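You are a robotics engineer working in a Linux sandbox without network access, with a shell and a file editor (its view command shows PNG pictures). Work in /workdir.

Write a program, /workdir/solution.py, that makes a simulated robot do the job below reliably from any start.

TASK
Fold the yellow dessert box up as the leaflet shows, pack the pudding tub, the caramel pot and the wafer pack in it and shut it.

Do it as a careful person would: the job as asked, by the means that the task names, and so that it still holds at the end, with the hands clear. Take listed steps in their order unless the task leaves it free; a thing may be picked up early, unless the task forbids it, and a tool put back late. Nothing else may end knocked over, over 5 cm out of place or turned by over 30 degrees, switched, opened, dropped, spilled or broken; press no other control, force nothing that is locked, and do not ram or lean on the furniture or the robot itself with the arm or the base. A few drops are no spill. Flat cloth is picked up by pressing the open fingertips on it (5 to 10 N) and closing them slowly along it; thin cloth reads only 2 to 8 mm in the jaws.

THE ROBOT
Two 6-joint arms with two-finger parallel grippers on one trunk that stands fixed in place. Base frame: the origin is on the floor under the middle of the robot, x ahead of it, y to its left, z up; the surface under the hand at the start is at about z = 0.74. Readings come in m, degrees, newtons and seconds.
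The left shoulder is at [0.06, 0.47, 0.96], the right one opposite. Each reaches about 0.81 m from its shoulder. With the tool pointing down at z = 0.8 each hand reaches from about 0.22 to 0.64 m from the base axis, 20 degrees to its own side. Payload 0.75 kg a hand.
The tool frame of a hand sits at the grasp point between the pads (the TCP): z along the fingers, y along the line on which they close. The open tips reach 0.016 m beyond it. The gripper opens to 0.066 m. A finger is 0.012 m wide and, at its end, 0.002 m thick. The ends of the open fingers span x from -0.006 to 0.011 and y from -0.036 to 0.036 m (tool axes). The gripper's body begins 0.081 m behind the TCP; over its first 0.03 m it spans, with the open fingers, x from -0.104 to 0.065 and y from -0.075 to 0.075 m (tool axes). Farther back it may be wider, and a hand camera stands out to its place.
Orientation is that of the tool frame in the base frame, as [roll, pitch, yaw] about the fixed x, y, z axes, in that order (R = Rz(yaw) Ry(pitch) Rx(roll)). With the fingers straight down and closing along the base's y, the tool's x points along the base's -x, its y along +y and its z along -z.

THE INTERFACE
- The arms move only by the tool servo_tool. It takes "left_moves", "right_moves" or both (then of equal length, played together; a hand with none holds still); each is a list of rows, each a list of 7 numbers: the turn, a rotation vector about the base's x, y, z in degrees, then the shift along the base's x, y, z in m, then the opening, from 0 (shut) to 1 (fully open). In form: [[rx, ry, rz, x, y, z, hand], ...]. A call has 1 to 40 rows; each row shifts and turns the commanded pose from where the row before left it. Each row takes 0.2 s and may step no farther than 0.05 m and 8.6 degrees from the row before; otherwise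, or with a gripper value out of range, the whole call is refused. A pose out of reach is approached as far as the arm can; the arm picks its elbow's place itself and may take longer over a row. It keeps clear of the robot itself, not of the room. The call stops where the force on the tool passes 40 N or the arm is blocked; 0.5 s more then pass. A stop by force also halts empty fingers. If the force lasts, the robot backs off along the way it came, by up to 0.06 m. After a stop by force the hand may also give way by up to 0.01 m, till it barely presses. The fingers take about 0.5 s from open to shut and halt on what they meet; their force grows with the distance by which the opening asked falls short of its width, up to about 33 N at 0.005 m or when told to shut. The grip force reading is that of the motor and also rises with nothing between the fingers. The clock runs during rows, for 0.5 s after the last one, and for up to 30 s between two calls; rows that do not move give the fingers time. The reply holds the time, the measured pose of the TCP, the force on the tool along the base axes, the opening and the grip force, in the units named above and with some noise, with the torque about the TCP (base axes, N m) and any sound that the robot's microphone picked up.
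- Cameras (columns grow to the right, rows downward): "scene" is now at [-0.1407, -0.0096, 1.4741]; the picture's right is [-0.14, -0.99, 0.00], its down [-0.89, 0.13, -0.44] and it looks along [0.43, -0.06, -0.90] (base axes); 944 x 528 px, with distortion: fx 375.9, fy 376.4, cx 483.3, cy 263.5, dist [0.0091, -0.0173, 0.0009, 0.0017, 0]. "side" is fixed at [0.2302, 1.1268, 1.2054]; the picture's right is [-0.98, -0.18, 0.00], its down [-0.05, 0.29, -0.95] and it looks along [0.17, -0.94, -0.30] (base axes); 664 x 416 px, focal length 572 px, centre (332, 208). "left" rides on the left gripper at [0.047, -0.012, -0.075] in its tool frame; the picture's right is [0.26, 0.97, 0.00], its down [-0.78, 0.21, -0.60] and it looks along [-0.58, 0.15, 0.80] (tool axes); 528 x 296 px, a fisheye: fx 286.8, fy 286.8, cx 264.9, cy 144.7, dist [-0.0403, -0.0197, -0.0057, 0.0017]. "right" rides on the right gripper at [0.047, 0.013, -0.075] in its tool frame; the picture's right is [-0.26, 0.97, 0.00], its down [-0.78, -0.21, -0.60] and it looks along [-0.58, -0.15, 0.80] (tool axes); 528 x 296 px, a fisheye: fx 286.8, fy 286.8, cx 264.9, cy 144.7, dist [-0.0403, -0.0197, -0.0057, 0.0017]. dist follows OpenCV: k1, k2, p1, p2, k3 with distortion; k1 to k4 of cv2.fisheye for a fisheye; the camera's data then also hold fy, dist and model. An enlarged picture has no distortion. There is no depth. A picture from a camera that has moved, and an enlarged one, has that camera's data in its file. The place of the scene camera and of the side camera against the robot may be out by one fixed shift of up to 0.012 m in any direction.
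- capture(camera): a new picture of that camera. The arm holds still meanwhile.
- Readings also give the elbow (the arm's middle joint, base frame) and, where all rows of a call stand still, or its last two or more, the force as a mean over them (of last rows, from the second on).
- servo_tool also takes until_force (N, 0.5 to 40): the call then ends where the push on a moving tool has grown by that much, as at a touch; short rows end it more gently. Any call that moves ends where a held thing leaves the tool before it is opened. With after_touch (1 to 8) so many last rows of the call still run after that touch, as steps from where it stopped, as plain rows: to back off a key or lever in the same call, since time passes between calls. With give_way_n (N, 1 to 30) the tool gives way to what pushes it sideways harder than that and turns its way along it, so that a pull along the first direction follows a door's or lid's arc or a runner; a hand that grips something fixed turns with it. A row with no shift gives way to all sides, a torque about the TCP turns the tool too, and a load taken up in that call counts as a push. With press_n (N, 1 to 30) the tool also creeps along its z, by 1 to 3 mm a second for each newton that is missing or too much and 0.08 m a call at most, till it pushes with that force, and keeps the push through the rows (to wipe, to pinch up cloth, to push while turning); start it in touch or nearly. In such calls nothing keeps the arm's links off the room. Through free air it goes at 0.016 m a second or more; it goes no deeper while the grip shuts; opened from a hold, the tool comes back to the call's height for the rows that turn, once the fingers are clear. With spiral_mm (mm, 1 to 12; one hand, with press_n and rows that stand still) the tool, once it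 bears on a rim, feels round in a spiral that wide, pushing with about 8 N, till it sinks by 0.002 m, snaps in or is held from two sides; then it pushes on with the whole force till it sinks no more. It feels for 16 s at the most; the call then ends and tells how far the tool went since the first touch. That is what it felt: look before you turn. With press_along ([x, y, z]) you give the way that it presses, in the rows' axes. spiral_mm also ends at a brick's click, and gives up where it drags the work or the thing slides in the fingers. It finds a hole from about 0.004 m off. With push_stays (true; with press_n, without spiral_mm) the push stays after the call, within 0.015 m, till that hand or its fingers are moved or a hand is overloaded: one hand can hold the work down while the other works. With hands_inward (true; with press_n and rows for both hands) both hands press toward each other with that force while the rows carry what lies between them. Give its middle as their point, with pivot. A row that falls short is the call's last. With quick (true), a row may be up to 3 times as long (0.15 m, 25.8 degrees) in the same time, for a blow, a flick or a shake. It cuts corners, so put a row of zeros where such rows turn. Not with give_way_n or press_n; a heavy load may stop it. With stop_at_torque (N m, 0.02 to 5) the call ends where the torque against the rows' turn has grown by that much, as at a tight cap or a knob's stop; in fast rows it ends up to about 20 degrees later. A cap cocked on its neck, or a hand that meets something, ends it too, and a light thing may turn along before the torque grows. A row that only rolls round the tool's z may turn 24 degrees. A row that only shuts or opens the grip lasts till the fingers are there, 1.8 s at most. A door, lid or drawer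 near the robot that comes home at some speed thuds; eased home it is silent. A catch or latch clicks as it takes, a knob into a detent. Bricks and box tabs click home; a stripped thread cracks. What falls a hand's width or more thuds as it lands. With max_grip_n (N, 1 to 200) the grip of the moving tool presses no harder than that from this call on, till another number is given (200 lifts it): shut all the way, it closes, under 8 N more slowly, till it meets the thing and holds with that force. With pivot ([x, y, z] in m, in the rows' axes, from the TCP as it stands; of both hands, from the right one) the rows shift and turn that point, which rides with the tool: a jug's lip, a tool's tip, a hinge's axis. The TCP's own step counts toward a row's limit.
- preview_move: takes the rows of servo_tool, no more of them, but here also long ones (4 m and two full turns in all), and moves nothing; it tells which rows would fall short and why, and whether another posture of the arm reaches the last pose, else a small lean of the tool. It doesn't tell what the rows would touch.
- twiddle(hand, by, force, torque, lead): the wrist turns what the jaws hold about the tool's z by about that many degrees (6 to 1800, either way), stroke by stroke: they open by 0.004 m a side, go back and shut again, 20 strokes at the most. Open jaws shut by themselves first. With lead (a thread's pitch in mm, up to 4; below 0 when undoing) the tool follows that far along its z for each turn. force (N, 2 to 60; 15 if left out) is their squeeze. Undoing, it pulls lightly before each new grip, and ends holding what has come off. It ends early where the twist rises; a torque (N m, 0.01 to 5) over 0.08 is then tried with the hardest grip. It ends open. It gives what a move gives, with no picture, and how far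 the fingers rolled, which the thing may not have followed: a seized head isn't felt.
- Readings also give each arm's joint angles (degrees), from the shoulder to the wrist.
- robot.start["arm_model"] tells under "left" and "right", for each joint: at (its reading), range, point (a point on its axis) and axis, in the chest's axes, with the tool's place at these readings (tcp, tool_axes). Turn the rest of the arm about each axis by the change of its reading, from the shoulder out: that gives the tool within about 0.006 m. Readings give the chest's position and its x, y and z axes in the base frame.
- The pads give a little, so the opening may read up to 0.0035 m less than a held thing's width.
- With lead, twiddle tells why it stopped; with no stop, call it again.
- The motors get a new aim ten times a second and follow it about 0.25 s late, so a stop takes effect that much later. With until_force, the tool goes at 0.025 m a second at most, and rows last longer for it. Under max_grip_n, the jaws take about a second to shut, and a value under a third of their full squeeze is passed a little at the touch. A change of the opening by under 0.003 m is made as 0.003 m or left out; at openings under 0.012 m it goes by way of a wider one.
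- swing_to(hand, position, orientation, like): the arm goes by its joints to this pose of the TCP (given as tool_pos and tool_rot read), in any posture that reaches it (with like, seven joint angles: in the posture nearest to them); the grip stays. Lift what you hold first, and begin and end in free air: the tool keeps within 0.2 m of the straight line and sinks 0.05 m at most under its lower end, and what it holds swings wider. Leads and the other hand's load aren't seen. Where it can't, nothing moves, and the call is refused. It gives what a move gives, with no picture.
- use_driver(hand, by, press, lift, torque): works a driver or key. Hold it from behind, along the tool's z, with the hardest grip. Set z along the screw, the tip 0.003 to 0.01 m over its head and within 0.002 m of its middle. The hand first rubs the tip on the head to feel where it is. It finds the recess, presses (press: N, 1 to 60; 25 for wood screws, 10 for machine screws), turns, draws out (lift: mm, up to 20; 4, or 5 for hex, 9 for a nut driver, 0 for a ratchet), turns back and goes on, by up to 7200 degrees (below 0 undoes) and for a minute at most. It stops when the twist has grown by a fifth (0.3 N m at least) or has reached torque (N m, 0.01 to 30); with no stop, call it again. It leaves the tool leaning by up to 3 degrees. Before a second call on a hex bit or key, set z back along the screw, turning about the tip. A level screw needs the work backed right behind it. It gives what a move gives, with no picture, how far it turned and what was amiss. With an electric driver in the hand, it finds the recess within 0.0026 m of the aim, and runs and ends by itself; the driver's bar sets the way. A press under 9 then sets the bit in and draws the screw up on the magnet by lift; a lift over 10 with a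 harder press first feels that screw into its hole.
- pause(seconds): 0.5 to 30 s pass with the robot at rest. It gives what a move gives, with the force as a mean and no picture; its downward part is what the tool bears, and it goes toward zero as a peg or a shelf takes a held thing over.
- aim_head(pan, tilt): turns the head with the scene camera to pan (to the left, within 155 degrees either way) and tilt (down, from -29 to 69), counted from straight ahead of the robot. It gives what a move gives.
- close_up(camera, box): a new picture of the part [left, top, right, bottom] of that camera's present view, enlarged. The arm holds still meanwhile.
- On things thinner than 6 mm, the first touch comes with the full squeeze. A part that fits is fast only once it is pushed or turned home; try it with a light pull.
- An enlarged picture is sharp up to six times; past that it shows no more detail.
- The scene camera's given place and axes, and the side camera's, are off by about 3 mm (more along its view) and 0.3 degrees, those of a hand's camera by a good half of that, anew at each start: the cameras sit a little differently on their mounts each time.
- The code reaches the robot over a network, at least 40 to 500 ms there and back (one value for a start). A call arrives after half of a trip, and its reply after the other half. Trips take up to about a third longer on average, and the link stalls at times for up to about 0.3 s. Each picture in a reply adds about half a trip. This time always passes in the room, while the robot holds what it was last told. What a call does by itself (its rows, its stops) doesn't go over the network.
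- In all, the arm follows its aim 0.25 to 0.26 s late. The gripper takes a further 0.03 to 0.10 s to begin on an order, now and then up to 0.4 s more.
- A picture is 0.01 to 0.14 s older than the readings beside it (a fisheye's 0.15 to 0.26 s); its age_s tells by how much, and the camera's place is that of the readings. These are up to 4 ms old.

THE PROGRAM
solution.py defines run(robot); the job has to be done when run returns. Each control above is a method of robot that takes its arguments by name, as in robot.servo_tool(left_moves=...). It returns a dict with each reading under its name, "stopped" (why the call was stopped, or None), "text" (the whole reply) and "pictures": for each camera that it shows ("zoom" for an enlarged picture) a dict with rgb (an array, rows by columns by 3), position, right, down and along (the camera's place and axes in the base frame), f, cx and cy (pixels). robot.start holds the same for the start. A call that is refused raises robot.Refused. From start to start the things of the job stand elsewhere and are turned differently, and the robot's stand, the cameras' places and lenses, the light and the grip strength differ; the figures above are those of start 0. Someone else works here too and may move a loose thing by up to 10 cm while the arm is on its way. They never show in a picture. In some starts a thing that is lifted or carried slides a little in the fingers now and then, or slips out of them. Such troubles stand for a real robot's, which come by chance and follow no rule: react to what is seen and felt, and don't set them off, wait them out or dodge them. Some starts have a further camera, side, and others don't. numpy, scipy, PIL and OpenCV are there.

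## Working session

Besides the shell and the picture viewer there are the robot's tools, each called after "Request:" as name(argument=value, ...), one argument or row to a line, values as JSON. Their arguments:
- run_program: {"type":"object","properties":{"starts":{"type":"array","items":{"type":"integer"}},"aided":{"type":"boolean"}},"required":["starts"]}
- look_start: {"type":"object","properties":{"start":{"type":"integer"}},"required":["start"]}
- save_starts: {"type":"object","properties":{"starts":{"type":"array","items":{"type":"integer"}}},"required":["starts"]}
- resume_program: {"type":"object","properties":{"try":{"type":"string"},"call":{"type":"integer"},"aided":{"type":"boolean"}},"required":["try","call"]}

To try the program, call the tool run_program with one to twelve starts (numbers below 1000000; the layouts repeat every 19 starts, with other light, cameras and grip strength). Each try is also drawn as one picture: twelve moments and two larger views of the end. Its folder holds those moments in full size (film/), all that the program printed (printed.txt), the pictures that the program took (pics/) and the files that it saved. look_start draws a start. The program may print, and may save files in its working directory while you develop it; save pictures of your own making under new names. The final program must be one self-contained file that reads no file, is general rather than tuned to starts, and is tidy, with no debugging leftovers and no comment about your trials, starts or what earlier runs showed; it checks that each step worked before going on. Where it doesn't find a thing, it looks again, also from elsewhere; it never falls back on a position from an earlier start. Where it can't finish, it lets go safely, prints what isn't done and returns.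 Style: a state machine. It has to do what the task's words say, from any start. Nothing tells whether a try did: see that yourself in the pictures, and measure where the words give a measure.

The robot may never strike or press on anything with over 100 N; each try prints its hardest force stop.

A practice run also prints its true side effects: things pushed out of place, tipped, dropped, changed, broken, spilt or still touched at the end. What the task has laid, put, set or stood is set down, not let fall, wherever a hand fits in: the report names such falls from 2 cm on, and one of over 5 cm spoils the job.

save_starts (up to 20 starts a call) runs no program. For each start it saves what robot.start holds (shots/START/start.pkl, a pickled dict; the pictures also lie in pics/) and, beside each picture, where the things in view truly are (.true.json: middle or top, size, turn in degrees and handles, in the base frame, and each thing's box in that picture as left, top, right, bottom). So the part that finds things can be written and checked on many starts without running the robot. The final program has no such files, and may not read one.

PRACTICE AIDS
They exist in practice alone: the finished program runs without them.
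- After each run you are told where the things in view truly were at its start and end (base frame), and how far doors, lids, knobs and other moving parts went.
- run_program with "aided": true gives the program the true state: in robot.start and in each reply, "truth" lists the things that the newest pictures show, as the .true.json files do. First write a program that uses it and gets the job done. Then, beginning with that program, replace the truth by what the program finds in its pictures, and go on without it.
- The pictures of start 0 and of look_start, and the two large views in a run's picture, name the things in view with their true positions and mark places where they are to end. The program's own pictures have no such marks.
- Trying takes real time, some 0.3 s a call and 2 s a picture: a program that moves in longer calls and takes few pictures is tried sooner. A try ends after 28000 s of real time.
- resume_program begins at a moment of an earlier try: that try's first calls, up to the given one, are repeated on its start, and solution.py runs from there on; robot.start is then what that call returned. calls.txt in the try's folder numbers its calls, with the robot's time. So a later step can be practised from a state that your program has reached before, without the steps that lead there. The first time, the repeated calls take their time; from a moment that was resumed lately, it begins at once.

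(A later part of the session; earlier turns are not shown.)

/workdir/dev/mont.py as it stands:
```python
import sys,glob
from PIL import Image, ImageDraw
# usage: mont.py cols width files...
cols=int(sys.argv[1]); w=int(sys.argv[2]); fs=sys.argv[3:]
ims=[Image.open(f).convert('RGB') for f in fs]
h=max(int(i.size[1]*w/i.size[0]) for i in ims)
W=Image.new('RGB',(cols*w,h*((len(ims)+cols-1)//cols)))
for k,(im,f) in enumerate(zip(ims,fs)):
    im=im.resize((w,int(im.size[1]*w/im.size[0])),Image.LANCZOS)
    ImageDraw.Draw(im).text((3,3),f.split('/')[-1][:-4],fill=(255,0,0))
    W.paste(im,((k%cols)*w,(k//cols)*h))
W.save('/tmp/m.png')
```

Request:
run_program(
  starts=[114,115,116,118,121,122,124,125,126,128,129,132],
)

```text
start 114: the program ran to its end; ended at 1097 s after 448 calls; force stops 0; side effects: none; picture: runs/087_start114/film.png
truly, at the start (base frame, m): yellow dessert box middle [0.397, -0.026, 0.757], turned 180.0 degrees; pudding tub middle [0.434, 0.217, 0.772], turned -55.0 degrees; yellow dessert box inside top [0.397, -0.028, 0.759], turned 180.0 degrees; caramel pot middle [0.306, 0.31, 0.772], turned 4.0 degrees; wafer pack middle [0.524, 0.146, 0.772], turned -74.0 degrees; yellow dessert box right side middle [0.281, -0.025, 0.757], turned to 0.0 degrees (shut 90.0, open 0.0); yellow dessert box right back ear middle [0.28, -0.115, 0.757], turned to 0.0 degrees (shut 90.0, open 0.0); yellow dessert box right front ear middle [0.282, 0.068, 0.757], turned to -0.0 degrees (shut 90.0, open 0.0); yellow dessert box back wall middle [0.396, -0.117, 0.757], turned to -0.0 degrees (shut 90.0, open 0.0); white prep board middle [0.397, -0.028, 0.748], turned -90.0 degrees; yellow dessert box right lid wing middle [0.29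, -0.204, 0.757], turned to 0.0 degrees (shut 90.0, open 0.0); yellow dessert box front wall middle [0.397, 0.065, 0.757], turned to -0.0 degrees (shut 90.0, open 0.0); yellow dessert box lid middle [0.395, -0.202, 0.757], turned to 0.0 degrees (shut 90.0, open 0.0); yellow dessert box wall top middle [0.398, 0.092, 0.757], turned to -0.0 degrees (shut 90.0, open 0.0); yellow dessert box inner wall middle [0.398, 0.119, 0.757], turned to 0.0 degrees (shut 90.0, open 0.0); yellow dessert box left side middle [0.512, -0.027, 0.757], turned to 0.0 degrees (shut 90.0, open 0.0)
truly, at the end (base frame, m): yellow dessert box middle [0.402, 0.018, 0.757], turned -178.0 degrees; pudding tub middle [0.355, 0.014, 0.775], turned -53.0 degrees; yellow dessert box inside top [0.402, 0.016, 0.759], turned -178.0 degrees; caramel pot middle [0.402, -0.002, 0.775], turned 5.0 degrees; wafer pack middle [0.448, 0.015, 0.775], turned -88.0 degrees; yellow dessert box wall top middle [0.4, 0.081, 0.806], turned to 85.0 degrees (shut 90.0, open 0.0); yellow dessert box right front ear middle [0.338, 0.079, 0.782], turned to 89.6 degrees (shut 90.0, open 0.0); yellow dessert box front wall middle [0.4, 0.085, 0.782], turned to 89.4 degrees (shut 90.0, open 0.0); yellow dessert box inner wall middle [0.4, 0.078, 0.782], turned to 94.1 degrees (shut 90.0, open 0.0); yellow dessert box lid flap middle [0.4, 0.073, 0.785], turned to 86.6 degrees (shut 90.0, open 0.0); yellow dessert box left front ear middle [0.462, 0.084, 0.782], turned to 89.6 degrees (shut 90.0, open 0.0); yellow dessert box right back ear middle [0.34, -0.048, 0.782], turned to 89.5 degrees (shut 90.0, open 0.0); yellow dessert box back wall middle [0.405, -0.05, 0.782], turned to 87.4 degrees (shut 90.0, open 0.0)
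truly, parts that move: yellow dessert box right side turns from 90 (shut) to 0 (open) degrees: 0 at the start, 0 to 145.6 on the way, 89.8 at the end; yellow dessert box right back ear turns from 90 (shut) to 0 (open) degrees: 0 at the start, -24.8 to 172 on the way, 89.5 at the end; yellow dessert box right front ear turns from 90 (shut) to 0 (open) degrees: -0 at the start, -24.9 to 139.7 on the way, 89.6 at the end; yellow dessert box back wall turns from 90 (shut) to 0 (open) degrees: -0 at the start, -3.4 to 90.7 on the way, 87.4 at the end; yellow dessert box right lid wing turns from 90 (shut) to 0 (open) degrees: 0 at the start, -0.4 to 172 on the way, 92.4 at the end; yellow dessert box front wall turns from 90 (shut) to 0 (open) degrees: -0 at the start, -0 to 91 on the way, 89.4 at the end; yellow dessert box lid turns from 90 (shut) to 0 (open) degrees: 0 at the start, -0.3 to 93.1 on the way, 93.1 at the end; yellow dessert box wall top turns from 90 (shut) to 0 (open) degrees: -0 at the start, -0 to 96.4 on the way, 85 at the end
clear_space: the wafer pack is no longer where it was
The box is folded, packed and shut.

start 115: the program ran to its end; ended at 1155 s after 465 calls; force stops 0; side effects: none; picture: runs/087_start115/film.png
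truly, at the start (base frame, m): yellow dessert box middle [0.442, -0.135, 0.757], turned 179.0 degrees; pudding tub middle [0.34, 0.157, 0.772], turned -145.0 degrees; yellow dessert box inside top [0.442, -0.137, 0.759], turned 179.0 degrees; caramel pot middle [0.569, 0.185, 0.772], turned -88.0 degrees; wafer pack middle [0.444, 0.1, 0.772], turned -139.0 degrees; yellow dessert box right back ear middle [0.325, -0.224, 0.757], turned to 0.0 degrees (shut 90.0, open 0.0); yellow dessert box right side middle [0.326, -0.134, 0.757], turned to 0.0 degrees (shut 90.0, open 0.0); yellow dessert box back wall middle [0.441, -0.226, 0.757], turned to -0.0 degrees (shut 90.0, open 0.0); white prep board middle [0.442, -0.137, 0.748], turned -91.0 degrees; yellow dessert box right lid wing middle [0.335, -0.313, 0.757], turned to 0.0 degrees (shut 90.0, open 0.0); yellow dessert box lid middle [0.44, -0.312, 0.757], turned to 0.0 degrees (shut 90.0, open 0.0); yellow dessert box right front ear middle [0.327, -0.042, 0.757], turned to -0.0 degrees (shut 90.0, open 0.0); yellow dessert box front wall middle [0.443, -0.045, 0.757], turned to -0.0 degrees (shut 90.0, open 0.0); yellow dessert box left back ear middle [0.556, -0.227, 0.757], turned to 0.0 degrees (shut 90.0, open 0.0); yellow dessert box wall top middle [0.443, -0.017, 0.757], turned to -0.0 degrees (shut 90.0, open 0.0); yellow dessert box left side middle [0.558, -0.137, 0.757], turned to 0.0 degrees (shut 90.0, open 0.0)
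truly, at the end (base frame, m): yellow dessert box middle [0.385, 0.0, 0.757], turned -179.0 degrees; pudding tub middle [0.338, -0.003, 0.775], turned -143.0 degrees; yellow dessert box inside top [0.385, -0.001, 0.759], turned -179.0 degrees; caramel pot middle [0.389, -0.025, 0.775], turned -87.0 degrees; wafer pack middle [0.435, -0.007, 0.775], turned -89.0 degrees; white prep board middle [0.442, -0.137, 0.748], turned -91.0 degrees; yellow dessert box wall top middle [0.383, 0.064, 0.806], turned to 85.4 degrees (shut 90.0, open 0.0); yellow dessert box right front ear middle [0.321, 0.062, 0.782], turned to 89.6 degrees (shut 90.0, open 0.0); yellow dessert box right back ear middle [0.322, -0.064, 0.782], turned to 90.3 degrees (shut 90.0, open 0.0); yellow dessert box front wall middle [0.383, 0.067, 0.782], turned to 89.4 degrees (shut 90.0, open 0.0); yellow dessert box back wall middle [0.387, -0.067, 0.782], turned to 87.6 degrees (shut 90.0, open 0.0); yellow dessert box inner wall middle [0.383, 0.06, 0.782], turned to 93.7 degrees (shut 90.0, open 0.0); yellow dessert box lid flap middle [0.384, 0.056, 0.781], turned to 84.8 degrees (shut 90.0, open 0.0); yellow dessert box left front ear middle [0.446, 0.065, 0.782], turned to 89.6 degrees (shut 90.0, open 0.0); yellow dessert box left back ear middle [0.451, -0.061, 0.782], turned to 90.3 degrees (shut 90.0, open 0.0)
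truly, parts that move: yellow dessert box right back ear turns from 90 (shut) to 0 (open) degrees: 0 at the start, -27.6 to 171.8 on the way, 90.3 at the end; yellow dessert box right side turns from 90 (shut) to 0 (open) degrees: 0 at the start, 0 to 146.7 on the way, 89.8 at the end; yellow dessert box back wall turns from 90 (shut) to 0 (open) degrees: -0 at the start, -3.4 to 90.7 on the way, 87.6 at the end; yellow dessert box right lid wing turns from 90 (shut) to 0 (open) degrees: 0 at the start, 0 to 172 on the way, 92.5 at the end; yellow dessert box lid turns from 90 (shut) to 0 (open) degrees: 0 at the start, -0.3 to 94.9 on the way, 94.9 at the end; yellow dessert box right front ear turns from 90 (shut) to 0 (open) degrees: -0 at the start, -27.7 to 142 on the way, 89.6 at the end; yellow dessert box front wall turns from 90 (shut) to 0 (open) degrees: -0 at the start, -0 to 91.2 on the way, 89.4 at the end; yellow dessert box left back ear turns from 90 (shut) to 0 (open) degrees: 0 at the start, -23.6 to 172 on the way, 90.3 at the end
The box is folded, packed and shut.

start 116: the program ran to its end; ended at 1185 s after 486 calls; force stops 0; side effects: none; picture: runs/087_start116/film.png
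truly, at the start (base frame, m): yellow dessert box middle [0.442, -0.164, 0.757], turned 180.0 degrees; pudding tub middle [0.337, 0.179, 0.772], turned -54.0 degrees; yellow dessert box inside top [0.442, -0.165, 0.759], turned 180.0 degrees; caramel pot middle [0.503, 0.067, 0.772], turned -61.0 degrees; wafer pack middle [0.466, 0.203, 0.772], turned 122.0 degrees; yellow dessert box right side middle [0.327, -0.163, 0.757], turned to 0.0 degrees (shut 90.0, open 0.0); yellow dessert box right front ear middle [0.327, -0.071, 0.757], turned to -0.0 degrees (shut 90.0, open 0.0); yellow dessert box right back ear middle [0.327, -0.254, 0.757], turned to 0.0 degrees (shut 90.0, open 0.0); yellow dessert box front wall middle [0.442, -0.073, 0.757], turned to -0.0 degrees (shut 90.0, open 0.0); white prep board middle [0.442, -0.165, 0.748], turned -90.0 degrees; yellow dessert box wall top middle [0.442, -0.045, 0.757], turned to -0.0 degrees (shut 90.0, open 0.0); yellow dessert box back wall middle [0.442, -0.254, 0.757], turned to -0.0 degrees (shut 90.0, open 0.0); yellow dessert box inner wall middle [0.443, -0.019, 0.757], turned to 0.0 degrees (shut 90.0, open 0.0); yellow dessert box right lid wing middle [0.337, -0.343, 0.757], turned to 0.0 degrees (shut 90.0, open 0.0); yellow dessert box left side middle [0.558, -0.164, 0.757], turned to 0.0 degrees (shut 90.0, open 0.0); yellow dessert box lid middle [0.442, -0.34, 0.757], turned to 0.0 degrees (shut 90.0, open 0.0)
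truly, at the end (base frame, m): yellow dessert box middle [0.392, 0.003, 0.757], turned -178.0 degrees; pudding tub middle [0.345, 0.0, 0.775], turned -53.0 degrees; yellow dessert box inside top [0.392, 0.001, 0.759], turned -178.0 degrees; caramel pot middle [0.395, -0.017, 0.775], turned -59.0 degrees; wafer pack middle [0.437, 0.005, 0.775], turned 93.0 degrees; white prep board middle [0.442, -0.165, 0.748], turned -90.0 degrees; yellow dessert box wall top middle [0.39, 0.067, 0.806], turned to 83.3 degrees (shut 90.0, open 0.0); yellow dessert box right back ear middle [0.329, -0.062, 0.782], turned to 89.6 degrees (shut 90.0, open 0.0); yellow dessert box right front ear middle [0.328, 0.065, 0.782], turned to 89.6 degrees (shut 90.0, open 0.0); yellow dessert box front wall middle [0.39, 0.07, 0.782], turned to 89.4 degrees (shut 90.0, open 0.0); yellow dessert box back wall middle [0.394, -0.064, 0.782], turned to 87.5 degrees (shut 90.0, open 0.0); yellow dessert box inner wall middle [0.39, 0.063, 0.783], turned to 95.8 degrees (shut 90.0, open 0.0); yellow dessert box lid flap middle [0.39, 0.058, 0.782], turned to 85.6 degrees (shut 90.0, open 0.0); yellow dessert box left front ear middle [0.452, 0.068, 0.782], turned to 89.6 degrees (shut 90.0, open 0.0); yellow dessert box left back ear middle [0.458, -0.058, 0.782], turned to 89.4 degrees (shut 90.0, open 0.0)
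truly, parts that move: yellow dessert box right side turns from 90 (shut) to 0 (open) degrees: 0 at the start, 0 to 148.5 on the way, 89.8 at the end; yellow dessert box right front ear turns from 90 (shut) to 0 (open) degrees: -0 at the start, -32.9 to 140.1 on the way, 89.6 at the end; yellow dessert box right back ear turns from 90 (shut) to 0 (open) degrees: 0 at the start, -32.8 to 168.2 on the way, 89.6 at the end; yellow dessert box front wall turns from 90 (shut) to 0 (open) degrees: -0 at the start, -0.4 to 90.7 on the way, 89.4 at the end; yellow dessert box wall top turns from 90 (shut) to 0 (open) degrees: -0 at the start, -0 to 96.6 on the way, 83.3 at the end; yellow dessert box back wall turns from 90 (shut) to 0 (open) degrees: -0 at the start, -3.4 to 90.7 on the way, 87.5 at the end; yellow dessert box inner wall turns from 90 (shut) to 0 (open) degrees: 0 at the start, 0 to 109.4 on the way, 95.8 at the end; yellow dessert box right lid wing turns from 90 (shut) to 0 (open) degrees: 0 at the start, -0.3 to 163.3 on the way, 87.8 at the end
The box is folded, packed and shut.

start 118: the program ran to its end; ended at 1112 s after 478 calls; force stops 0; side effects: none; picture: runs/087_start118/film.png
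truly, at the start (base frame, m): yellow dessert box middle [0.437, -0.106, 0.757], turned -179.0 degrees; pudding tub middle [0.381, 0.14, 0.772], turned 100.0 degrees; yellow dessert box inside top [0.437, -0.108, 0.759], turned -179.0 degrees; caramel pot middle [0.467, 0.185, 0.772], turned 122.0 degrees; wafer pack middle [0.543, 0.254, 0.772], turned -172.0 degrees; yellow dessert box right side middle [0.322, -0.107, 0.757], turned to 0.0 degrees (shut 90.0, open 0.0); yellow dessert box right back ear middle [0.323, -0.198, 0.757], turned to 0.0 degrees (shut 90.0, open 0.0); yellow dessert box back wall middle [0.438, -0.197, 0.757], turned to -0.0 degrees (shut 90.0, open 0.0); yellow dessert box right front ear middle [0.321, -0.015, 0.757], turned to -0.0 degrees (shut 90.0, open 0.0); white prep board middle [0.437, -0.108, 0.748], turned -89.0 degrees; yellow dessert box inner wall middle [0.435, 0.039, 0.757], turned to 0.0 degrees (shut 90.0, open 0.0); yellow dessert box right lid wing middle [0.335, -0.286, 0.757], turned to 0.0 degrees (shut 90.0, open 0.0); yellow dessert box front wall middle [0.436, -0.015, 0.757], turned to -0.0 degrees (shut 90.0, open 0.0); yellow dessert box wall top middle [0.436, 0.012, 0.757], turned to -0.0 degrees (shut 90.0, open 0.0); yellow dessert box lid middle [0.439, -0.282, 0.757], turned to 0.0 degrees (shut 90.0, open 0.0); yellow dessert box left side middle [0.553, -0.104, 0.757], turned to 0.0 degrees (shut 90.0, open 0.0)
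truly, at the end (base frame, m): yellow dessert box middle [0.397, 0.004, 0.757], turned -179.0 degrees; pudding tub middle [0.349, -0.002, 0.775], turned 91.0 degrees; yellow dessert box inside top [0.397, 0.002, 0.759], turned -179.0 degrees; caramel pot middle [0.396, -0.025, 0.775], turned 124.0 degrees; wafer pack middle [0.444, -0.005, 0.775], turned -88.0 degrees; yellow dessert box wall top middle [0.396, 0.067, 0.806], turned to 87.8 degrees (shut 90.0, open 0.0); white prep board middle [0.437, -0.107, 0.748], turned -89.0 degrees; yellow dessert box right front ear middle [0.334, 0.066, 0.782], turned to 89.6 degrees (shut 90.0, open 0.0); yellow dessert box front wall middle [0.396, 0.07, 0.782], turned to 89.4 degrees (shut 90.0, open 0.0); yellow dessert box right back ear middle [0.334, -0.061, 0.782], turned to 89.8 degrees (shut 90.0, open 0.0); yellow dessert box inner wall middle [0.396, 0.063, 0.782], turned to 91.4 degrees (shut 90.0, open 0.0); yellow dessert box back wall middle [0.399, -0.064, 0.782], turned to 87.5 degrees (shut 90.0, open 0.0); yellow dessert box lid flap middle [0.396, 0.059, 0.784], turned to 86.2 degrees (shut 90.0, open 0.0); yellow dessert box left front ear middle [0.459, 0.068, 0.782], turned to 89.6 degrees (shut 90.0, open 0.0); yellow dessert box left back ear middle [0.463, -0.058, 0.782], turned to 89.9 degrees (shut 90.0, open 0.0)
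truly, parts that move: yellow dessert box right side turns from 90 (shut) to 0 (open) degrees: 0 at the start, 0 to 146.7 on the way, 89.8 at the end; yellow dessert box right back ear turns from 90 (shut) to 0 (open) degrees: 0 at the start, -27.6 to 169.1 on the way, 89.8 at the end; yellow dessert box back wall turns from 90 (shut) to 0 (open) degrees: -0 at the start, -3.4 to 90.7 on the way, 87.5 at the end; yellow dessert box right front ear turns from 90 (shut) to 0 (open) degrees: -0 at the start, -27.7 to 140.6 on the way, 89.6 at the end; yellow dessert box inner wall turns from 90 (shut) to 0 (open) degrees: 0 at the start, 0 to 109.5 on the way, 91.4 at the end; yellow dessert box right lid wing turns from 90 (shut) to 0 (open) degrees: 0 at the start, -0.4 to 172 on the way, 92.7 at the end; yellow dessert box front wall turns from 90 (shut) to 0 (open) degrees: -0 at the start, -0 to 90.8 on the way, 89.4 at the end; yellow dessert box wall top turns from 90 (shut) to 0 (open) degrees: -0 at the start, -0 to 96.5 on the way, 87.8 at the end
pack: the pudding tub is no longer where it was
The box is folded, packed and shut.

start 121: the program ran to its end; ended at 1234 s after 493 calls; force stops 0; side effects: none; picture: runs/087_start121/film.png
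truly, at the start (base frame, m): yellow dessert box middle [0.432, -0.17, 0.757], turned -179.0 degrees; pudding tub middle [0.285, 0.152, 0.772], turned 169.0 degrees; yellow dessert box inside top [0.432, -0.171, 0.759], turned -179.0 degrees; caramel pot middle [0.552, 0.053, 0.772], turned -151.0 degrees; wafer pack middle [0.37, 0.185, 0.772], turned -141.0 degrees; yellow dessert box right side middle [0.316, -0.171, 0.757], turned to 0.0 degrees (shut 90.0, open 0.0); yellow dessert box right front ear middle [0.316, -0.078, 0.757], turned to -0.0 degrees (shut 90.0, open 0.0); yellow dessert box inner wall middle [0.431, -0.025, 0.757], turned to 0.0 degrees (shut 90.0, open 0.0); yellow dessert box front wall middle [0.431, -0.079, 0.757], turned to -0.0 degrees (shut 90.0, open 0.0); yellow dessert box right back ear middle [0.317, -0.261, 0.757], turned to 0.0 degrees (shut 90.0, open 0.0); white prep board middle [0.432, -0.171, 0.748], turned -89.0 degrees; yellow dessert box wall top middle [0.431, -0.052, 0.757], turned to -0.0 degrees (shut 90.0, open 0.0); yellow dessert box back wall middle [0.433, -0.26, 0.757], turned to -0.0 degrees (shut 90.0, open 0.0); yellow dessert box right lid wing middle [0.329, -0.35, 0.757], turned to 0.0 degrees (shut 90.0, open 0.0); yellow dessert box left side middle [0.548, -0.169, 0.757], turned to 0.0 degrees (shut 90.0, open 0.0); yellow dessert box left front ear middle [0.547, -0.076, 0.757], turned to -0.0 degrees (shut 90.0, open 0.0)
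truly, at the end (base frame, m): yellow dessert box middle [0.392, 0.007, 0.757], turned -178.0 degrees; pudding tub middle [0.342, 0.007, 0.775], turned 140.0 degrees; yellow dessert box inside top [0.392, 0.006, 0.759], turned -178.0 degrees; caramel pot middle [0.393, -0.013, 0.775], turned -150.0 degrees; wafer pack middle [0.438, 0.003, 0.775], turned -88.0 degrees; white prep board middle [0.432, -0.171, 0.748], turned -89.0 degrees; yellow dessert box wall top middle [0.389, 0.071, 0.806], turned to 83.3 degrees (shut 90.0, open 0.0); yellow dessert box right front ear middle [0.327, 0.069, 0.782], turned to 89.6 degrees (shut 90.0, open 0.0); yellow dessert box front wall middle [0.389, 0.074, 0.782], turned to 89.4 degrees (shut 90.0, open 0.0); yellow dessert box right back ear middle [0.329, -0.058, 0.782], turned to 90.3 degrees (shut 90.0, open 0.0); yellow dessert box inner wall middle [0.389, 0.067, 0.783], turned to 95.8 degrees (shut 90.0, open 0.0); yellow dessert box back wall middle [0.394, -0.06, 0.782], turned to 87.5 degrees (shut 90.0, open 0.0); yellow dessert box lid flap middle [0.39, 0.063, 0.783], turned to 85.9 degrees (shut 90.0, open 0.0); yellow dessert box left front ear middle [0.452, 0.073, 0.782], turned to 89.6 degrees (shut 90.0, open 0.0)
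truly, parts that move: yellow dessert box right side turns from 90 (shut) to 0 (open) degrees: 0 at the start, 0 to 146.3 on the way, 89.8 at the end; yellow dessert box right front ear turns from 90 (shut) to 0 (open) degrees: -0 at the start, -26.6 to 142.5 on the way, 89.6 at the end; yellow dessert box inner wall turns from 90 (shut) to 0 (open) degrees: 0 at the start, 0 to 109.6 on the way, 95.8 at the end; yellow dessert box front wall turns from 90 (shut) to 0 (open) degrees: -0 at the start, -0 to 90.9 on the way, 89.4 at the end; yellow dessert box right back ear turns from 90 (shut) to 0 (open) degrees: 0 at the start, -26.5 to 170.5 on the way, 90.3 at the end; yellow dessert box wall top turns from 90 (shut) to 0 (open) degrees: -0 at the start, -0 to 96.7 on the way, 83.3 at the end; yellow dessert box back wall turns from 90 (shut) to 0 (open) degrees: -0 at the start, -3.4 to 90.8 on the way, 87.5 at the end; yellow dessert box right lid wing turns from 90 (shut) to 0 (open) degrees: 0 at the start, -2.1 to 172 on the way, 92.8 at the end
The box is folded, packed and shut.

start 122: the program ran to its end; ended at 1033 s after 426 calls; force stops 0; side effects: none; picture: runs/087_start122/film.png
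truly, at the start (base frame, m): yellow dessert box middle [0.44, -0.095, 0.757], turned -180.0 degrees; pudding tub middle [0.312, 0.216, 0.772], turned -112.0 degrees; yellow dessert box inside top [0.44, -0.097, 0.759], turned -180.0 degrees; caramel pot middle [0.404, 0.122, 0.772], turned 0.0 degrees; wafer pack middle [0.429, 0.258, 0.772], turned -105.0 degrees; yellow dessert box right side middle [0.325, -0.096, 0.757], turned to 0.0 degrees (shut 90.0, open 0.0); yellow dessert box inner wall middle [0.439, 0.05, 0.757], turned to 0.0 degrees (shut 90.0, open 0.0); yellow dessert box right front ear middle [0.324, -0.003, 0.757], turned to -0.0 degrees (shut 90.0, open 0.0); yellow dessert box wall top middle [0.44, 0.023, 0.757], turned to -0.0 degrees (shut 90.0, open 0.0); yellow dessert box right back ear middle [0.325, -0.186, 0.757], turned to 0.0 degrees (shut 90.0, open 0.0); yellow dessert box front wall middle [0.44, -0.004, 0.757], turned to -0.0 degrees (shut 90.0, open 0.0); white prep board middle [0.44, -0.097, 0.748], turned -90.0 degrees; yellow dessert box back wall middle [0.441, -0.186, 0.757], turned to -0.0 degrees (shut 90.0, open 0.0); yellow dessert box right lid wing middle [0.336, -0.275, 0.757], turned to 0.0 degrees (shut 90.0, open 0.0); yellow dessert box left front ear middle [0.555, -0.002, 0.757], turned to -0.0 degrees (shut 90.0, open 0.0); yellow dessert box lid middle [0.441, -0.271, 0.757], turned to 0.0 degrees (shut 90.0, open 0.0)
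truly, at the end (base frame, m): yellow dessert box middle [0.387, -0.002, 0.757], turned -180.0 degrees; pudding tub middle [0.34, -0.006, 0.775], turned -112.0 degrees; yellow dessert box inside top [0.387, -0.003, 0.759], turned -180.0 degrees; caramel pot middle [0.386, -0.029, 0.775], turned 0.0 degrees; wafer pack middle [0.436, -0.011, 0.775], turned -90.0 degrees; yellow dessert box wall top middle [0.387, 0.062, 0.806], turned to 81.2 degrees (shut 90.0, open 0.0); yellow dessert box right back ear middle [0.323, -0.065, 0.782], turned to 90.2 degrees (shut 90.0, open 0.0); yellow dessert box right front ear middle [0.325, 0.062, 0.782], turned to 89.6 degrees (shut 90.0, open 0.0); yellow dessert box back wall middle [0.387, -0.069, 0.782], turned to 87.5 degrees (shut 90.0, open 0.0); yellow dessert box front wall middle [0.387, 0.065, 0.782], turned to 89.5 degrees (shut 90.0, open 0.0); white prep board middle [0.44, -0.096, 0.748], turned -90.0 degrees; yellow dessert box inner wall middle [0.387, 0.058, 0.783], turned to 97.8 degrees (shut 90.0, open 0.0); yellow dessert box lid flap middle [0.387, 0.054, 0.783], turned to 86.0 degrees (shut 90.0, open 0.0); yellow dessert box left front ear middle [0.449, 0.062, 0.782], turned to 89.6 degrees (shut 90.0, open 0.0); yellow dessert box left back ear middle [0.452, -0.065, 0.782], turned to 90.1 degrees (shut 90.0, open 0.0)
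truly, parts that move: yellow dessert box right side turns from 90 (shut) to 0 (open) degrees: 0 at the start, 0 to 147.3 on the way, 89.7 at the end; yellow dessert box inner wall turns from 90 (shut) to 0 (open) degrees: 0 at the start, 0 to 110.2 on the way, 97.8 at the end; yellow dessert box right front ear turns from 90 (shut) to 0 (open) degrees: -0 at the start, -28.5 to 139.6 on the way, 89.6 at the end; yellow dessert box wall top turns from 90 (shut) to 0 (open) degrees: -0 at the start, -0 to 96.4 on the way, 81.2 at the end; yellow dessert box right back ear turns from 90 (shut) to 0 (open) degrees: 0 at the start, -28.5 to 172 on the way, 90.2 at the end; yellow dessert box front wall turns from 90 (shut) to 0 (open) degrees: -0 at the start, -0 to 90.9 on the way, 89.5 at the end; yellow dessert box back wall turns from 90 (shut) to 0 (open) degrees: -0 at the start, -3.4 to 90.7 on the way, 87.5 at the end; yellow dessert box right lid wing turns from 90 (shut) to 0 (open) degrees: 0 at the start, -0.3 to 172 on the way, 92.4 at the end
The box is folded, packed and shut.

start 124: the program ran to its end; ended at 1351 s after 488 calls; force stops 0; side effects: none; picture: runs/087_start124/film.png
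truly, at the start (base frame, m): yellow dessert box middle [0.432, -0.169, 0.757], turned -179.0 degrees; pudding tub middle [0.414, 0.085, 0.772], turned 38.0 degrees; yellow dessert box inside top [0.432, -0.171, 0.759], turned -179.0 degrees; caramel pot middle [0.585, 0.138, 0.772], turned -140.0 degrees; wafer pack middle [0.466, 0.186, 0.772], turned 133.0 degrees; yellow dessert box right front ear middle [0.315, -0.078, 0.757], turned to -0.0 degrees (shut 90.0, open 0.0); yellow dessert box right side middle [0.316, -0.171, 0.757], turned to 0.0 degrees (shut 90.0, open 0.0); yellow dessert box right back ear middle [0.317, -0.261, 0.757], turned to 0.0 degrees (shut 90.0, open 0.0); yellow dessert box inner wall middle [0.43, -0.024, 0.757], turned to 0.0 degrees (shut 90.0, open 0.0); yellow dessert box front wall middle [0.431, -0.079, 0.757], turned to -0.0 degrees (shut 90.0, open 0.0); yellow dessert box wall top middle [0.431, -0.051, 0.757], turned to -0.0 degrees (shut 90.0, open 0.0); white prep board middle [0.432, -0.171, 0.748], turned -89.0 degrees; yellow dessert box back wall middle [0.433, -0.26, 0.757], turned to -0.0 degrees (shut 90.0, open 0.0); yellow dessert box right lid wing middle [0.329, -0.35, 0.757], turned to 0.0 degrees (shut 90.0, open 0.0); yellow dessert box lid middle [0.434, -0.346, 0.757], turned to 0.0 degrees (shut 90.0, open 0.0); yellow dessert box left front ear middle [0.546, -0.076, 0.757], turned to -0.0 degrees (shut 90.0, open 0.0)
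truly, at the end (base frame, m): yellow dessert box middle [0.388, 0.002, 0.757], turned -180.0 degrees; pudding tub middle [0.339, 0.001, 0.775], turned 40.0 degrees; yellow dessert box inside top [0.388, 0.0, 0.759], turned -180.0 degrees; caramel pot middle [0.393, -0.022, 0.775], turned -141.0 degrees; wafer pack middle [0.436, -0.004, 0.775], turned 90.0 degrees; white prep board middle [0.432, -0.17, 0.748], turned -89.0 degrees; yellow dessert box wall top middle [0.388, 0.066, 0.806], turned to 80.9 degrees (shut 90.0, open 0.0); yellow dessert box right front ear middle [0.326, 0.065, 0.782], turned to 89.6 degrees (shut 90.0, open 0.0); yellow dessert box front wall middle [0.388, 0.069, 0.782], turned to 89.5 degrees (shut 90.0, open 0.0); yellow dessert box right back ear middle [0.324, -0.061, 0.782], turned to 90.5 degrees (shut 90.0, open 0.0); yellow dessert box back wall middle [0.389, -0.065, 0.782], turned to 87.6 degrees (shut 90.0, open 0.0); yellow dessert box inner wall middle [0.388, 0.062, 0.783], turned to 98.1 degrees (shut 90.0, open 0.0); yellow dessert box lid flap middle [0.388, 0.057, 0.781], turned to 85.3 degrees (shut 90.0, open 0.0); yellow dessert box left front ear middle [0.45, 0.066, 0.782], turned to 89.6 degrees (shut 90.0, open 0.0); yellow dessert box left back ear middle [0.453, -0.06, 0.782], turned to 90.5 degrees (shut 90.0, open 0.0)
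truly, parts that move: yellow dessert box right front ear turns from 90 (shut) to 0 (open) degrees: -0 at the start, -28.2 to 141.2 on the way, 89.6 at the end; yellow dessert box right side turns from 90 (shut) to 0 (open) degrees: 0 at the start, -0.1 to 147.2 on the way, 89.7 at the end; yellow dessert box right back ear turns from 90 (shut) to 0 (open) degrees: 0 at the start, -28.2 to 172 on the way, 90.5 at the end; yellow dessert box inner wall turns from 90 (shut) to 0 (open) degrees: 0 at the start, 0 to 109.6 on the way, 98.1 at the end; yellow dessert box front wall turns from 90 (shut) to 0 (open) degrees: -0 at the start, -0 to 91 on the way, 89.5 at the end; yellow dessert box wall top turns from 90 (shut) to 0 (open) degrees: -0 at the start, -0 to 96.7 on the way, 80.9 at the end; yellow dessert box back wall turns from 90 (shut) to 0 (open) degrees: -0 at the start, -3.4 to 90.7 on the way, 87.6 at the end; yellow dessert box right lid wing turns from 90 (shut) to 0 (open) degrees: 0 at the start, 0 to 172 on the way, 93.4 at the end
The box is folded, packed and shut.

start 125: the program ran to its end; ended at 1077 s after 434 calls; force stops 0; side effects: none; picture: runs/087_start125/film.png
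truly, at the start (base frame, m): yellow dessert box middle [0.4, -0.128, 0.757], turned 180.0 degrees; pudding tub middle [0.362, 0.103, 0.772], turned 132.0 degrees; yellow dessert box inside top [0.4, -0.13, 0.759], turned 180.0 degrees; caramel pot middle [0.455, 0.245, 0.772], turned 68.0 degrees; wafer pack middle [0.348, 0.205, 0.772], turned 177.0 degrees; yellow dessert box back wall middle [0.4, -0.219, 0.757], turned to -0.0 degrees (shut 90.0, open 0.0); white prep board middle [0.4, -0.13, 0.748], turned -90.0 degrees; yellow dessert box right side middle [0.284, -0.128, 0.757], turned to 0.0 degrees (shut 90.0, open 0.0); yellow dessert box right back ear middle [0.285, -0.219, 0.757], turned to 0.0 degrees (shut 90.0, open 0.0); yellow dessert box front wall middle [0.4, -0.038, 0.757], turned to -0.0 degrees (shut 90.0, open 0.0); yellow dessert box lid middle [0.4, -0.305, 0.757], turned to 0.0 degrees (shut 90.0, open 0.0); yellow dessert box left side middle [0.516, -0.128, 0.757], turned to 0.0 degrees (shut 90.0, open 0.0); yellow dessert box left back ear middle [0.515, -0.219, 0.757], turned to 0.0 degrees (shut 90.0, open 0.0); yellow dessert box wall top middle [0.4, -0.01, 0.757], turned to -0.0 degrees (shut 90.0, open 0.0); yellow dessert box right lid wing middle [0.295, -0.307, 0.757], turned to 0.0 degrees (shut 90.0, open 0.0); yellow dessert box right front ear middle [0.284, -0.036, 0.757], turned to -0.0 degrees (shut 90.0, open 0.0)
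truly, at the end (base frame, m): yellow dessert box middle [0.395, 0.002, 0.757], turned -179.0 degrees; pudding tub middle [0.346, 0.003, 0.775], turned 134.0 degrees; yellow dessert box inside top [0.395, 0.0, 0.759], turned -179.0 degrees; caramel pot middle [0.396, -0.02, 0.775], turned 70.0 degrees; wafer pack middle [0.443, -0.004, 0.775], turned -89.0 degrees; white prep board middle [0.4, -0.129, 0.748], turned -90.0 degrees; yellow dessert box wall top middle [0.395, 0.065, 0.806], turned to 79.9 degrees (shut 90.0, open 0.0); yellow dessert box right front ear middle [0.332, 0.065, 0.782], turned to 89.6 degrees (shut 90.0, open 0.0); yellow dessert box front wall middle [0.395, 0.069, 0.782], turned to 89.5 degrees (shut 90.0, open 0.0); yellow dessert box right back ear middle [0.331, -0.062, 0.782], turned to 89.8 degrees (shut 90.0, open 0.0); yellow dessert box inner wall middle [0.395, 0.062, 0.783], turned to 99.1 degrees (shut 90.0, open 0.0); yellow dessert box back wall middle [0.396, -0.066, 0.782], turned to 87.5 degrees (shut 90.0, open 0.0); yellow dessert box lid flap middle [0.395, 0.057, 0.782], turned to 85.5 degrees (shut 90.0, open 0.0); yellow dessert box left front ear middle [0.457, 0.066, 0.782], turned to 89.6 degrees (shut 90.0, open 0.0); yellow dessert box left back ear middle [0.461, -0.061, 0.782], turned to 90.0 degrees (shut 90.0, open 0.0)
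truly, parts that move: yellow dessert box back wall turns from 90 (shut) to 0 (open) degrees: -0 at the start, -3.4 to 90.7 on the way, 87.5 at the end; yellow dessert box right side turns from 90 (shut) to 0 (open) degrees: 0 at the start, 0 to 147.7 on the way, 89.7 at the end; yellow dessert box right back ear turns from 90 (shut) to 0 (open) degrees: 0 at the start, -29.9 to 170.7 on the way, 89.8 at the end; yellow dessert box front wall turns from 90 (shut) to 0 (open) degrees: -0 at the start, -0.7 to 90.8 on the way, 89.5 at the end; yellow dessert box lid turns from 90 (shut) to 0 (open) degrees: 0 at the start, -0.4 to 94.2 on the way, 94.2 at the end; yellow dessert box left side turns from 90 (shut) to 0 (open) degrees: 0 at the start, 0 to 144 on the way, 89.8 at the end; yellow dessert box left back ear turns from 90 (shut) to 0 (open) degrees: 0 at the start, -19.9 to 172 on the way, 90 at the end; yellow dessert box wall top turns from 90 (shut) to 0 (open) degrees: -0 at the start, -0 to 96.6 on the way, 79.9 at the end
The box is folded, packed and shut.

start 126: the program ran to its end; ended at 1155 s after 488 calls; force stops 0; side effects: none; picture: runs/087_start126/film.png
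truly, at the start (base frame, m): yellow dessert box middle [0.441, -0.172, 0.757], turned -179.0 degrees; pudding tub middle [0.348, 0.203, 0.772], turned -140.0 degrees; yellow dessert box inside top [0.441, -0.173, 0.759], turned -179.0 degrees; caramel pot middle [0.367, 0.082, 0.772], turned -20.0 degrees; wafer pack middle [0.286, 0.111, 0.772], turned 85.0 degrees; yellow dessert box right side middle [0.325, -0.174, 0.757], turned to 0.0 degrees (shut 90.0, open 0.0); white prep board middle [0.441, -0.173, 0.748], turned -89.0 degrees; yellow dessert box front wall middle [0.44, -0.081, 0.757], turned to -0.0 degrees (shut 90.0, open 0.0); yellow dessert box right front ear middle [0.324, -0.081, 0.757], turned to -0.0 degrees (shut 90.0, open 0.0); yellow dessert box wall top middle [0.439, -0.054, 0.757], turned to -0.0 degrees (shut 90.0, open 0.0); yellow dessert box back wall middle [0.443, -0.263, 0.757], turned to -0.0 degrees (shut 90.0, open 0.0); yellow dessert box right back ear middle [0.327, -0.264, 0.757], turned to 0.0 degrees (shut 90.0, open 0.0); yellow dessert box inner wall middle [0.439, -0.027, 0.757], turned to 0.0 degrees (shut 90.0, open 0.0); yellow dessert box left side middle [0.557, -0.17, 0.757], turned to 0.0 degrees (shut 90.0, open 0.0); yellow dessert box left front ear middle [0.555, -0.077, 0.757], turned to -0.0 degrees (shut 90.0, open 0.0); yellow dessert box lid middle [0.444, -0.348, 0.757], turned to 0.0 degrees (shut 90.0, open 0.0)
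truly, at the end (base frame, m): yellow dessert box middle [0.394, 0.005, 0.757], turned -179.0 degrees; pudding tub middle [0.346, 0.003, 0.775], turned -139.0 degrees; yellow dessert box inside top [0.394, 0.003, 0.759], turned -179.0 degrees; caramel pot middle [0.397, -0.016, 0.775], turned -20.0 degrees; wafer pack middle [0.443, -0.003, 0.775], turned 92.0 degrees; white prep board middle [0.441, -0.173, 0.748], turned -89.0 degrees; yellow dessert box wall top middle [0.393, 0.068, 0.806], turned to 82.7 degrees (shut 90.0, open 0.0); yellow dessert box right front ear middle [0.331, 0.067, 0.782], turned to 89.6 degrees (shut 90.0, open 0.0); yellow dessert box front wall middle [0.393, 0.072, 0.782], turned to 89.4 degrees (shut 90.0, open 0.0); yellow dessert box right back ear middle [0.331, -0.06, 0.782], turned to 90.4 degrees (shut 90.0, open 0.0); yellow dessert box inner wall middle [0.393, 0.065, 0.783], turned to 96.4 degrees (shut 90.0, open 0.0); yellow dessert box back wall middle [0.396, -0.063, 0.782], turned to 87.6 degrees (shut 90.0, open 0.0); yellow dessert box lid flap middle [0.393, 0.06, 0.781], turned to 85.1 degrees (shut 90.0, open 0.0); yellow dessert box left front ear middle [0.455, 0.07, 0.782], turned to 89.6 degrees (shut 90.0, open 0.0); yellow dessert box left back ear middle [0.46, -0.057, 0.782], turned to 90.3 degrees (shut 90.0, open 0.0)
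truly, parts that move: yellow dessert box right side turns from 90 (shut) to 0 (open) degrees: 0 at the start, 0 to 148.2 on the way, 89.7 at the end; yellow dessert box front wall turns from 90 (shut) to 0 (open) degrees: -0 at the start, -0 to 90.8 on the way, 89.4 at the end; yellow dessert box right front ear turns from 90 (shut) to 0 (open) degrees: -0 at the start, -31.9 to 138.4 on the way, 89.6 at the end; yellow dessert box wall top turns from 90 (shut) to 0 (open) degrees: -0 at the start, -0 to 96.7 on the way, 82.7 at the end; yellow dessert box back wall turns from 90 (shut) to 0 (open) degrees: -0 at the start, -0.7 to 90.7 on the way, 87.6 at the end; yellow dessert box right back ear turns from 90 (shut) to 0 (open) degrees: 0 at the start, -31.8 to 172 on the way, 90.4 at the end; yellow dessert box inner wall turns from 90 (shut) to 0 (open) degrees: 0 at the start, 0 to 109.4 on the way, 96.4 at the end; yellow dessert box left side turns from 90 (shut) to 0 (open) degrees: 0 at the start, 0 to 144.3 on the way, 89.7 at the end
The box is folded, packed and shut.

start 128: the program ran to its end; ended at 1302 s after 536 calls; force stops 0; side effects: none; picture: runs/087_start128/film.png
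truly, at the start (base frame, m): yellow dessert box middle [0.387, -0.207, 0.757], turned -178.0 degrees; pudding tub middle [0.462, 0.164, 0.772], turned -69.0 degrees; yellow dessert box inside top [0.387, -0.209, 0.759], turned -178.0 degrees; caramel pot middle [0.346, 0.167, 0.772], turned 179.0 degrees; wafer pack middle [0.324, 0.101, 0.772], turned -173.0 degrees; yellow dessert box back wall middle [0.39, -0.298, 0.757], turned to -0.0 degrees (shut 90.0, open 0.0); yellow dessert box right side middle [0.272, -0.21, 0.757], turned to 0.0 degrees (shut 90.0, open 0.0); white prep board middle [0.387, -0.209, 0.748], turned -88.0 degrees; yellow dessert box right back ear middle [0.275, -0.301, 0.757], turned to 0.0 degrees (shut 90.0, open 0.0); yellow dessert box front wall middle [0.385, -0.116, 0.757], turned to -0.0 degrees (shut 90.0, open 0.0); yellow dessert box right front ear middle [0.269, -0.118, 0.757], turned to -0.0 degrees (shut 90.0, open 0.0); yellow dessert box wall top middle [0.384, -0.089, 0.757], turned to -0.0 degrees (shut 90.0, open 0.0); yellow dessert box left side middle [0.503, -0.203, 0.757], turned to 0.0 degrees (shut 90.0, open 0.0); yellow dessert box lid middle [0.393, -0.383, 0.757], turned to 0.0 degrees (shut 90.0, open 0.0); yellow dessert box left back ear middle [0.505, -0.294, 0.757], turned to 0.0 degrees (shut 90.0, open 0.0); yellow dessert box inner wall middle [0.383, -0.062, 0.757], turned to 0.0 degrees (shut 90.0, open 0.0)
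truly, at the end (base frame, m): yellow dessert box middle [0.388, 0.008, 0.757], turned -179.0 degrees; pudding tub middle [0.339, 0.009, 0.775], turned -68.0 degrees; yellow dessert box inside top [0.388, 0.006, 0.759], turned -179.0 degrees; caramel pot middle [0.387, -0.012, 0.775], turned 179.0 degrees; wafer pack middle [0.435, 0.002, 0.775], turned -88.0 degrees; white prep board middle [0.387, -0.208, 0.748], turned -88.0 degrees; yellow dessert box wall top middle [0.388, 0.071, 0.806], turned to 85.6 degrees (shut 90.0, open 0.0); yellow dessert box right front ear middle [0.325, 0.07, 0.782], turned to 89.6 degrees (shut 90.0, open 0.0); yellow dessert box front wall middle [0.388, 0.075, 0.782], turned to 89.4 degrees (shut 90.0, open 0.0); yellow dessert box right back ear middle [0.325, -0.056, 0.782], turned to 90.4 degrees (shut 90.0, open 0.0); yellow dessert box inner wall middle [0.388, 0.067, 0.782], turned to 93.5 degrees (shut 90.0, open 0.0); yellow dessert box back wall middle [0.389, -0.06, 0.782], turned to 87.6 degrees (shut 90.0, open 0.0); yellow dessert box lid flap middle [0.388, 0.063, 0.782], turned to 85.6 degrees (shut 90.0, open 0.0); yellow dessert box left front ear middle [0.45, 0.072, 0.782], turned to 89.6 degrees (shut 90.0, open 0.0); yellow dessert box left back ear middle [0.454, -0.054, 0.782], turned to 90.5 degrees (shut 90.0, open 0.0)
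truly, parts that move: yellow dessert box back wall turns from 90 (shut) to 0 (open) degrees: -0 at the start, -3.2 to 90.7 on the way, 87.6 at the end; yellow dessert box right side turns from 90 (shut) to 0 (open) degrees: 0 at the start, 0 to 146.1 on the way, 89.7 at the end; yellow dessert box right back ear turns from 90 (shut) to 0 (open) degrees: 0 at the start, -26.2 to 172 on the way, 90.4 at the end; yellow dessert box front wall turns from 90 (shut) to 0 (open) degrees: -0 at the start, -0 to 91 on the way, 89.4 at the end; yellow dessert box right front ear turns from 90 (shut) to 0 (open) degrees: -0 at the start, -26.2 to 140.5 on the way, 89.6 at the end; yellow dessert box wall top turns from 90 (shut) to 0 (open) degrees: -0 at the start, -0 to 96.6 on the way, 85.6 at the end; yellow dessert box left side turns from 90 (shut) to 0 (open) degrees: 0 at the start, 0 to 143.4 on the way, 89.7 at the end; yellow dessert box lid turns from 90 (shut) to 0 (open) degrees: 0 at the start, -0.3 to 94.1 on the way, 94.1 at the end
clear_space: the pudding tub is no longer where it was
The box is folded, packed and shut.

start 129: the program ran to its end; ended at 1041 s after 432 calls; force stops 0; side effects: none; picture: runs/087_start129/film.png
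truly, at the start (base frame, m): yellow dessert box middle [0.443, 0.005, 0.757], turned -180.0 degrees; pudding tub middle [0.447, 0.232, 0.772], turned 92.0 degrees; yellow dessert box inside top [0.443, 0.004, 0.759], turned -180.0 degrees; caramel pot middle [0.326, 0.236, 0.772], turned 46.0 degrees; wafer pack middle [0.515, 0.339, 0.772], turned 1.0 degrees; yellow dessert box right side middle [0.327, 0.005, 0.757], turned to 0.0 degrees (shut 90.0, open 0.0); yellow dessert box right back ear middle [0.328, -0.086, 0.757], turned to 0.0 degrees (shut 90.0, open 0.0); yellow dessert box back wall middle [0.443, -0.085, 0.757], turned to -0.0 degrees (shut 90.0, open 0.0); white prep board middle [0.443, 0.004, 0.748], turned -90.0 degrees; yellow dessert box right lid wing middle [0.339, -0.174, 0.757], turned to 0.0 degrees (shut 90.0, open 0.0); yellow dessert box right front ear middle [0.326, 0.097, 0.757], turned to -0.0 degrees (shut 90.0, open 0.0); yellow dessert box lid middle [0.444, -0.171, 0.757], turned to 0.0 degrees (shut 90.0, open 0.0); yellow dessert box front wall middle [0.442, 0.096, 0.757], turned to -0.0 degrees (shut 90.0, open 0.0); yellow dessert box wall top middle [0.442, 0.124, 0.757], turned to -0.0 degrees (shut 90.0, open 0.0); yellow dessert box inner wall middle [0.442, 0.151, 0.757], turned to 0.0 degrees (shut 90.0, open 0.0); yellow dessert box left side middle [0.558, 0.006, 0.757], turned to 0.0 degrees (shut 90.0, open 0.0)
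truly, at the end (base frame, m): yellow dessert box middle [0.397, 0.019, 0.757], turned -178.0 degrees; pudding tub middle [0.343, 0.009, 0.775], turned 96.0 degrees; yellow dessert box inside top [0.397, 0.017, 0.759], turned -178.0 degrees; caramel pot middle [0.399, -0.01, 0.775], turned 48.0 degrees; wafer pack middle [0.444, 0.003, 0.775], turned 92.0 degrees; yellow dessert box wall top middle [0.394, 0.082, 0.806], turned to 81.9 degrees (shut 90.0, open 0.0); yellow dessert box right front ear middle [0.332, 0.079, 0.782], turned to 89.6 degrees (shut 90.0, open 0.0); yellow dessert box front wall middle [0.394, 0.085, 0.782], turned to 89.5 degrees (shut 90.0, open 0.0); yellow dessert box inner wall middle [0.394, 0.078, 0.783], turned to 97.2 degrees (shut 90.0, open 0.0); yellow dessert box lid flap middle [0.394, 0.074, 0.783], turned to 85.9 degrees (shut 90.0, open 0.0); yellow dessert box left front ear middle [0.456, 0.084, 0.782], turned to 89.6 degrees (shut 90.0, open 0.0); yellow dessert box right back ear middle [0.334, -0.047, 0.782], turned to 90.2 degrees (shut 90.0, open 0.0); yellow dessert box back wall middle [0.399, -0.049, 0.782], turned to 87.5 degrees (shut 90.0, open 0.0)
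truly, parts that move: yellow dessert box right side turns from 90 (shut) to 0 (open) degrees: 0 at the start, -0.2 to 144.5 on the way, 89.8 at the end; yellow dessert box right back ear turns from 90 (shut) to 0 (open) degrees: 0 at the start, -21.8 to 170.4 on the way, 90.2 at the end; yellow dessert box back wall turns from 90 (shut) to 0 (open) degrees: -0 at the start, -3.3 to 90.8 on the way, 87.5 at the end; yellow dessert box right lid wing turns from 90 (shut) to 0 (open) degrees: 0 at the start, 0 to 172 on the way, 91.7 at the end; yellow dessert box right front ear turns from 90 (shut) to 0 (open) degrees: -0 at the start, -21.8 to 140.6 on the way, 89.6 at the end; yellow dessert box lid turns from 90 (shut) to 0 (open) degrees: 0 at the start, -0.3 to 93.8 on the way, 93.8 at the end; yellow dessert box front wall turns from 90 (shut) to 0 (open) degrees: -0 at the start, -0.4 to 91 on the way, 89.5 at the end; yellow dessert box wall top turns from 90 (shut) to 0 (open) degrees: -0 at the start, -0 to 96.8 on the way, 81.9 at the end
The box is folded, packed and shut.

start 132: the program ran to its end; ended at 1209 s after 474 calls; force stops 0; side effects: none; picture: runs/087_start132/film.png
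truly, at the start (base frame, m): yellow dessert box middle [0.493, -0.149, 0.757], turned 179.0 degrees; pudding tub middle [0.417, 0.075, 0.772], turned 164.0 degrees; yellow dessert box inside top [0.493, -0.151, 0.759], turned 179.0 degrees; caramel pot middle [0.411, 0.222, 0.772], turned 12.0 degrees; wafer pack middle [0.488, 0.105, 0.772], turned 97.0 degrees; yellow dessert box right side middle [0.378, -0.147, 0.757], turned to 0.0 degrees (shut 90.0, open 0.0); yellow dessert box right back ear middle [0.376, -0.237, 0.757], turned to 0.0 degrees (shut 90.0, open 0.0); yellow dessert box right front ear middle [0.379, -0.055, 0.757], turned to -0.0 degrees (shut 90.0, open 0.0); yellow dessert box inner wall middle [0.495, -0.004, 0.757], turned to 0.0 degrees (shut 90.0, open 0.0); yellow dessert box right lid wing middle [0.386, -0.326, 0.757], turned to 0.0 degrees (shut 90.0, open 0.0); yellow dessert box wall top middle [0.495, -0.031, 0.757], turned to -0.0 degrees (shut 90.0, open 0.0); white prep board middle [0.493, -0.151, 0.748], turned -91.0 degrees; yellow dessert box back wall middle [0.492, -0.24, 0.757], turned to -0.0 degrees (shut 90.0, open 0.0); yellow dessert box front wall middle [0.495, -0.058, 0.757], turned to -0.0 degrees (shut 90.0, open 0.0); yellow dessert box lid middle [0.491, -0.325, 0.757], turned to 0.0 degrees (shut 90.0, open 0.0); yellow dessert box left side middle [0.609, -0.151, 0.757], turned to 0.0 degrees (shut 90.0, open 0.0)
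truly, at the end (base frame, m): yellow dessert box middle [0.422, 0.033, 0.757], turned -180.0 degrees; pudding tub middle [0.374, 0.032, 0.775], turned 169.0 degrees; yellow dessert box inside top [0.422, 0.031, 0.759], turned -180.0 degrees; caramel pot middle [0.426, 0.012, 0.775], turned 11.0 degrees; wafer pack middle [0.47, 0.026, 0.775], turned 90.0 degrees; yellow dessert box right front ear middle [0.359, 0.096, 0.782], turned to 89.6 degrees (shut 90.0, open 0.0); yellow dessert box wall top middle [0.421, 0.097, 0.806], turned to 85.4 degrees (shut 90.0, open 0.0); white prep board middle [0.493, -0.15, 0.748], turned -91.0 degrees; yellow dessert box front wall middle [0.421, 0.1, 0.782], turned to 89.4 degrees (shut 90.0, open 0.0); yellow dessert box inner wall middle [0.421, 0.093, 0.782], turned to 93.7 degrees (shut 90.0, open 0.0); yellow dessert box lid flap middle [0.421, 0.088, 0.781], turned to 85.1 degrees (shut 90.0, open 0.0); yellow dessert box left front ear middle [0.484, 0.097, 0.782], turned to 89.6 degrees (shut 90.0, open 0.0)
truly, parts that move: yellow dessert box right side turns from 90 (shut) to 0 (open) degrees: 0 at the start, -0.4 to 147.5 on the way, 89.8 at the end; yellow dessert box right back ear turns from 90 (shut) to 0 (open) degrees: 0 at the start, -29.2 to 172 on the way, 94.1 at the end; yellow dessert box right front ear turns from 90 (shut) to 0 (open) degrees: -0 at the start, -29.3 to 139 on the way, 89.6 at the end; yellow dessert box inner wall turns from 90 (shut) to 0 (open) degrees: 0 at the start, 0 to 109.5 on the way, 93.7 at the end; yellow dessert box right lid wing turns from 90 (shut) to 0 (open) degrees: 0 at the start, -0.3 to 172 on the way, 92.7 at the end; yellow dessert box wall top turns from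 90 (shut) to 0 (open) degrees: -0 at the start, -0 to 96.7 on the way, 85.4 at the end; yellow dessert box back wall turns from 90 (shut) to 0 (open) degrees: -0 at the start, -3.4 to 90.7 on the way, 90.7 at the end; yellow dessert box front wall turns from 90 (shut) to 0 (open) degrees: -0 at the start, -0 to 91 on the way, 89.4 at the end
The box is folded, packed and shut.
```

```bash
cd /workdir/dev; python mont.py 4 400 $(for s in 114 115 116 118 121 122 124 125 126 128 129 132; do ls ../runs/087_start$s/pics/*zoom.png | tail -1; done)
```

```text
(no output)
```

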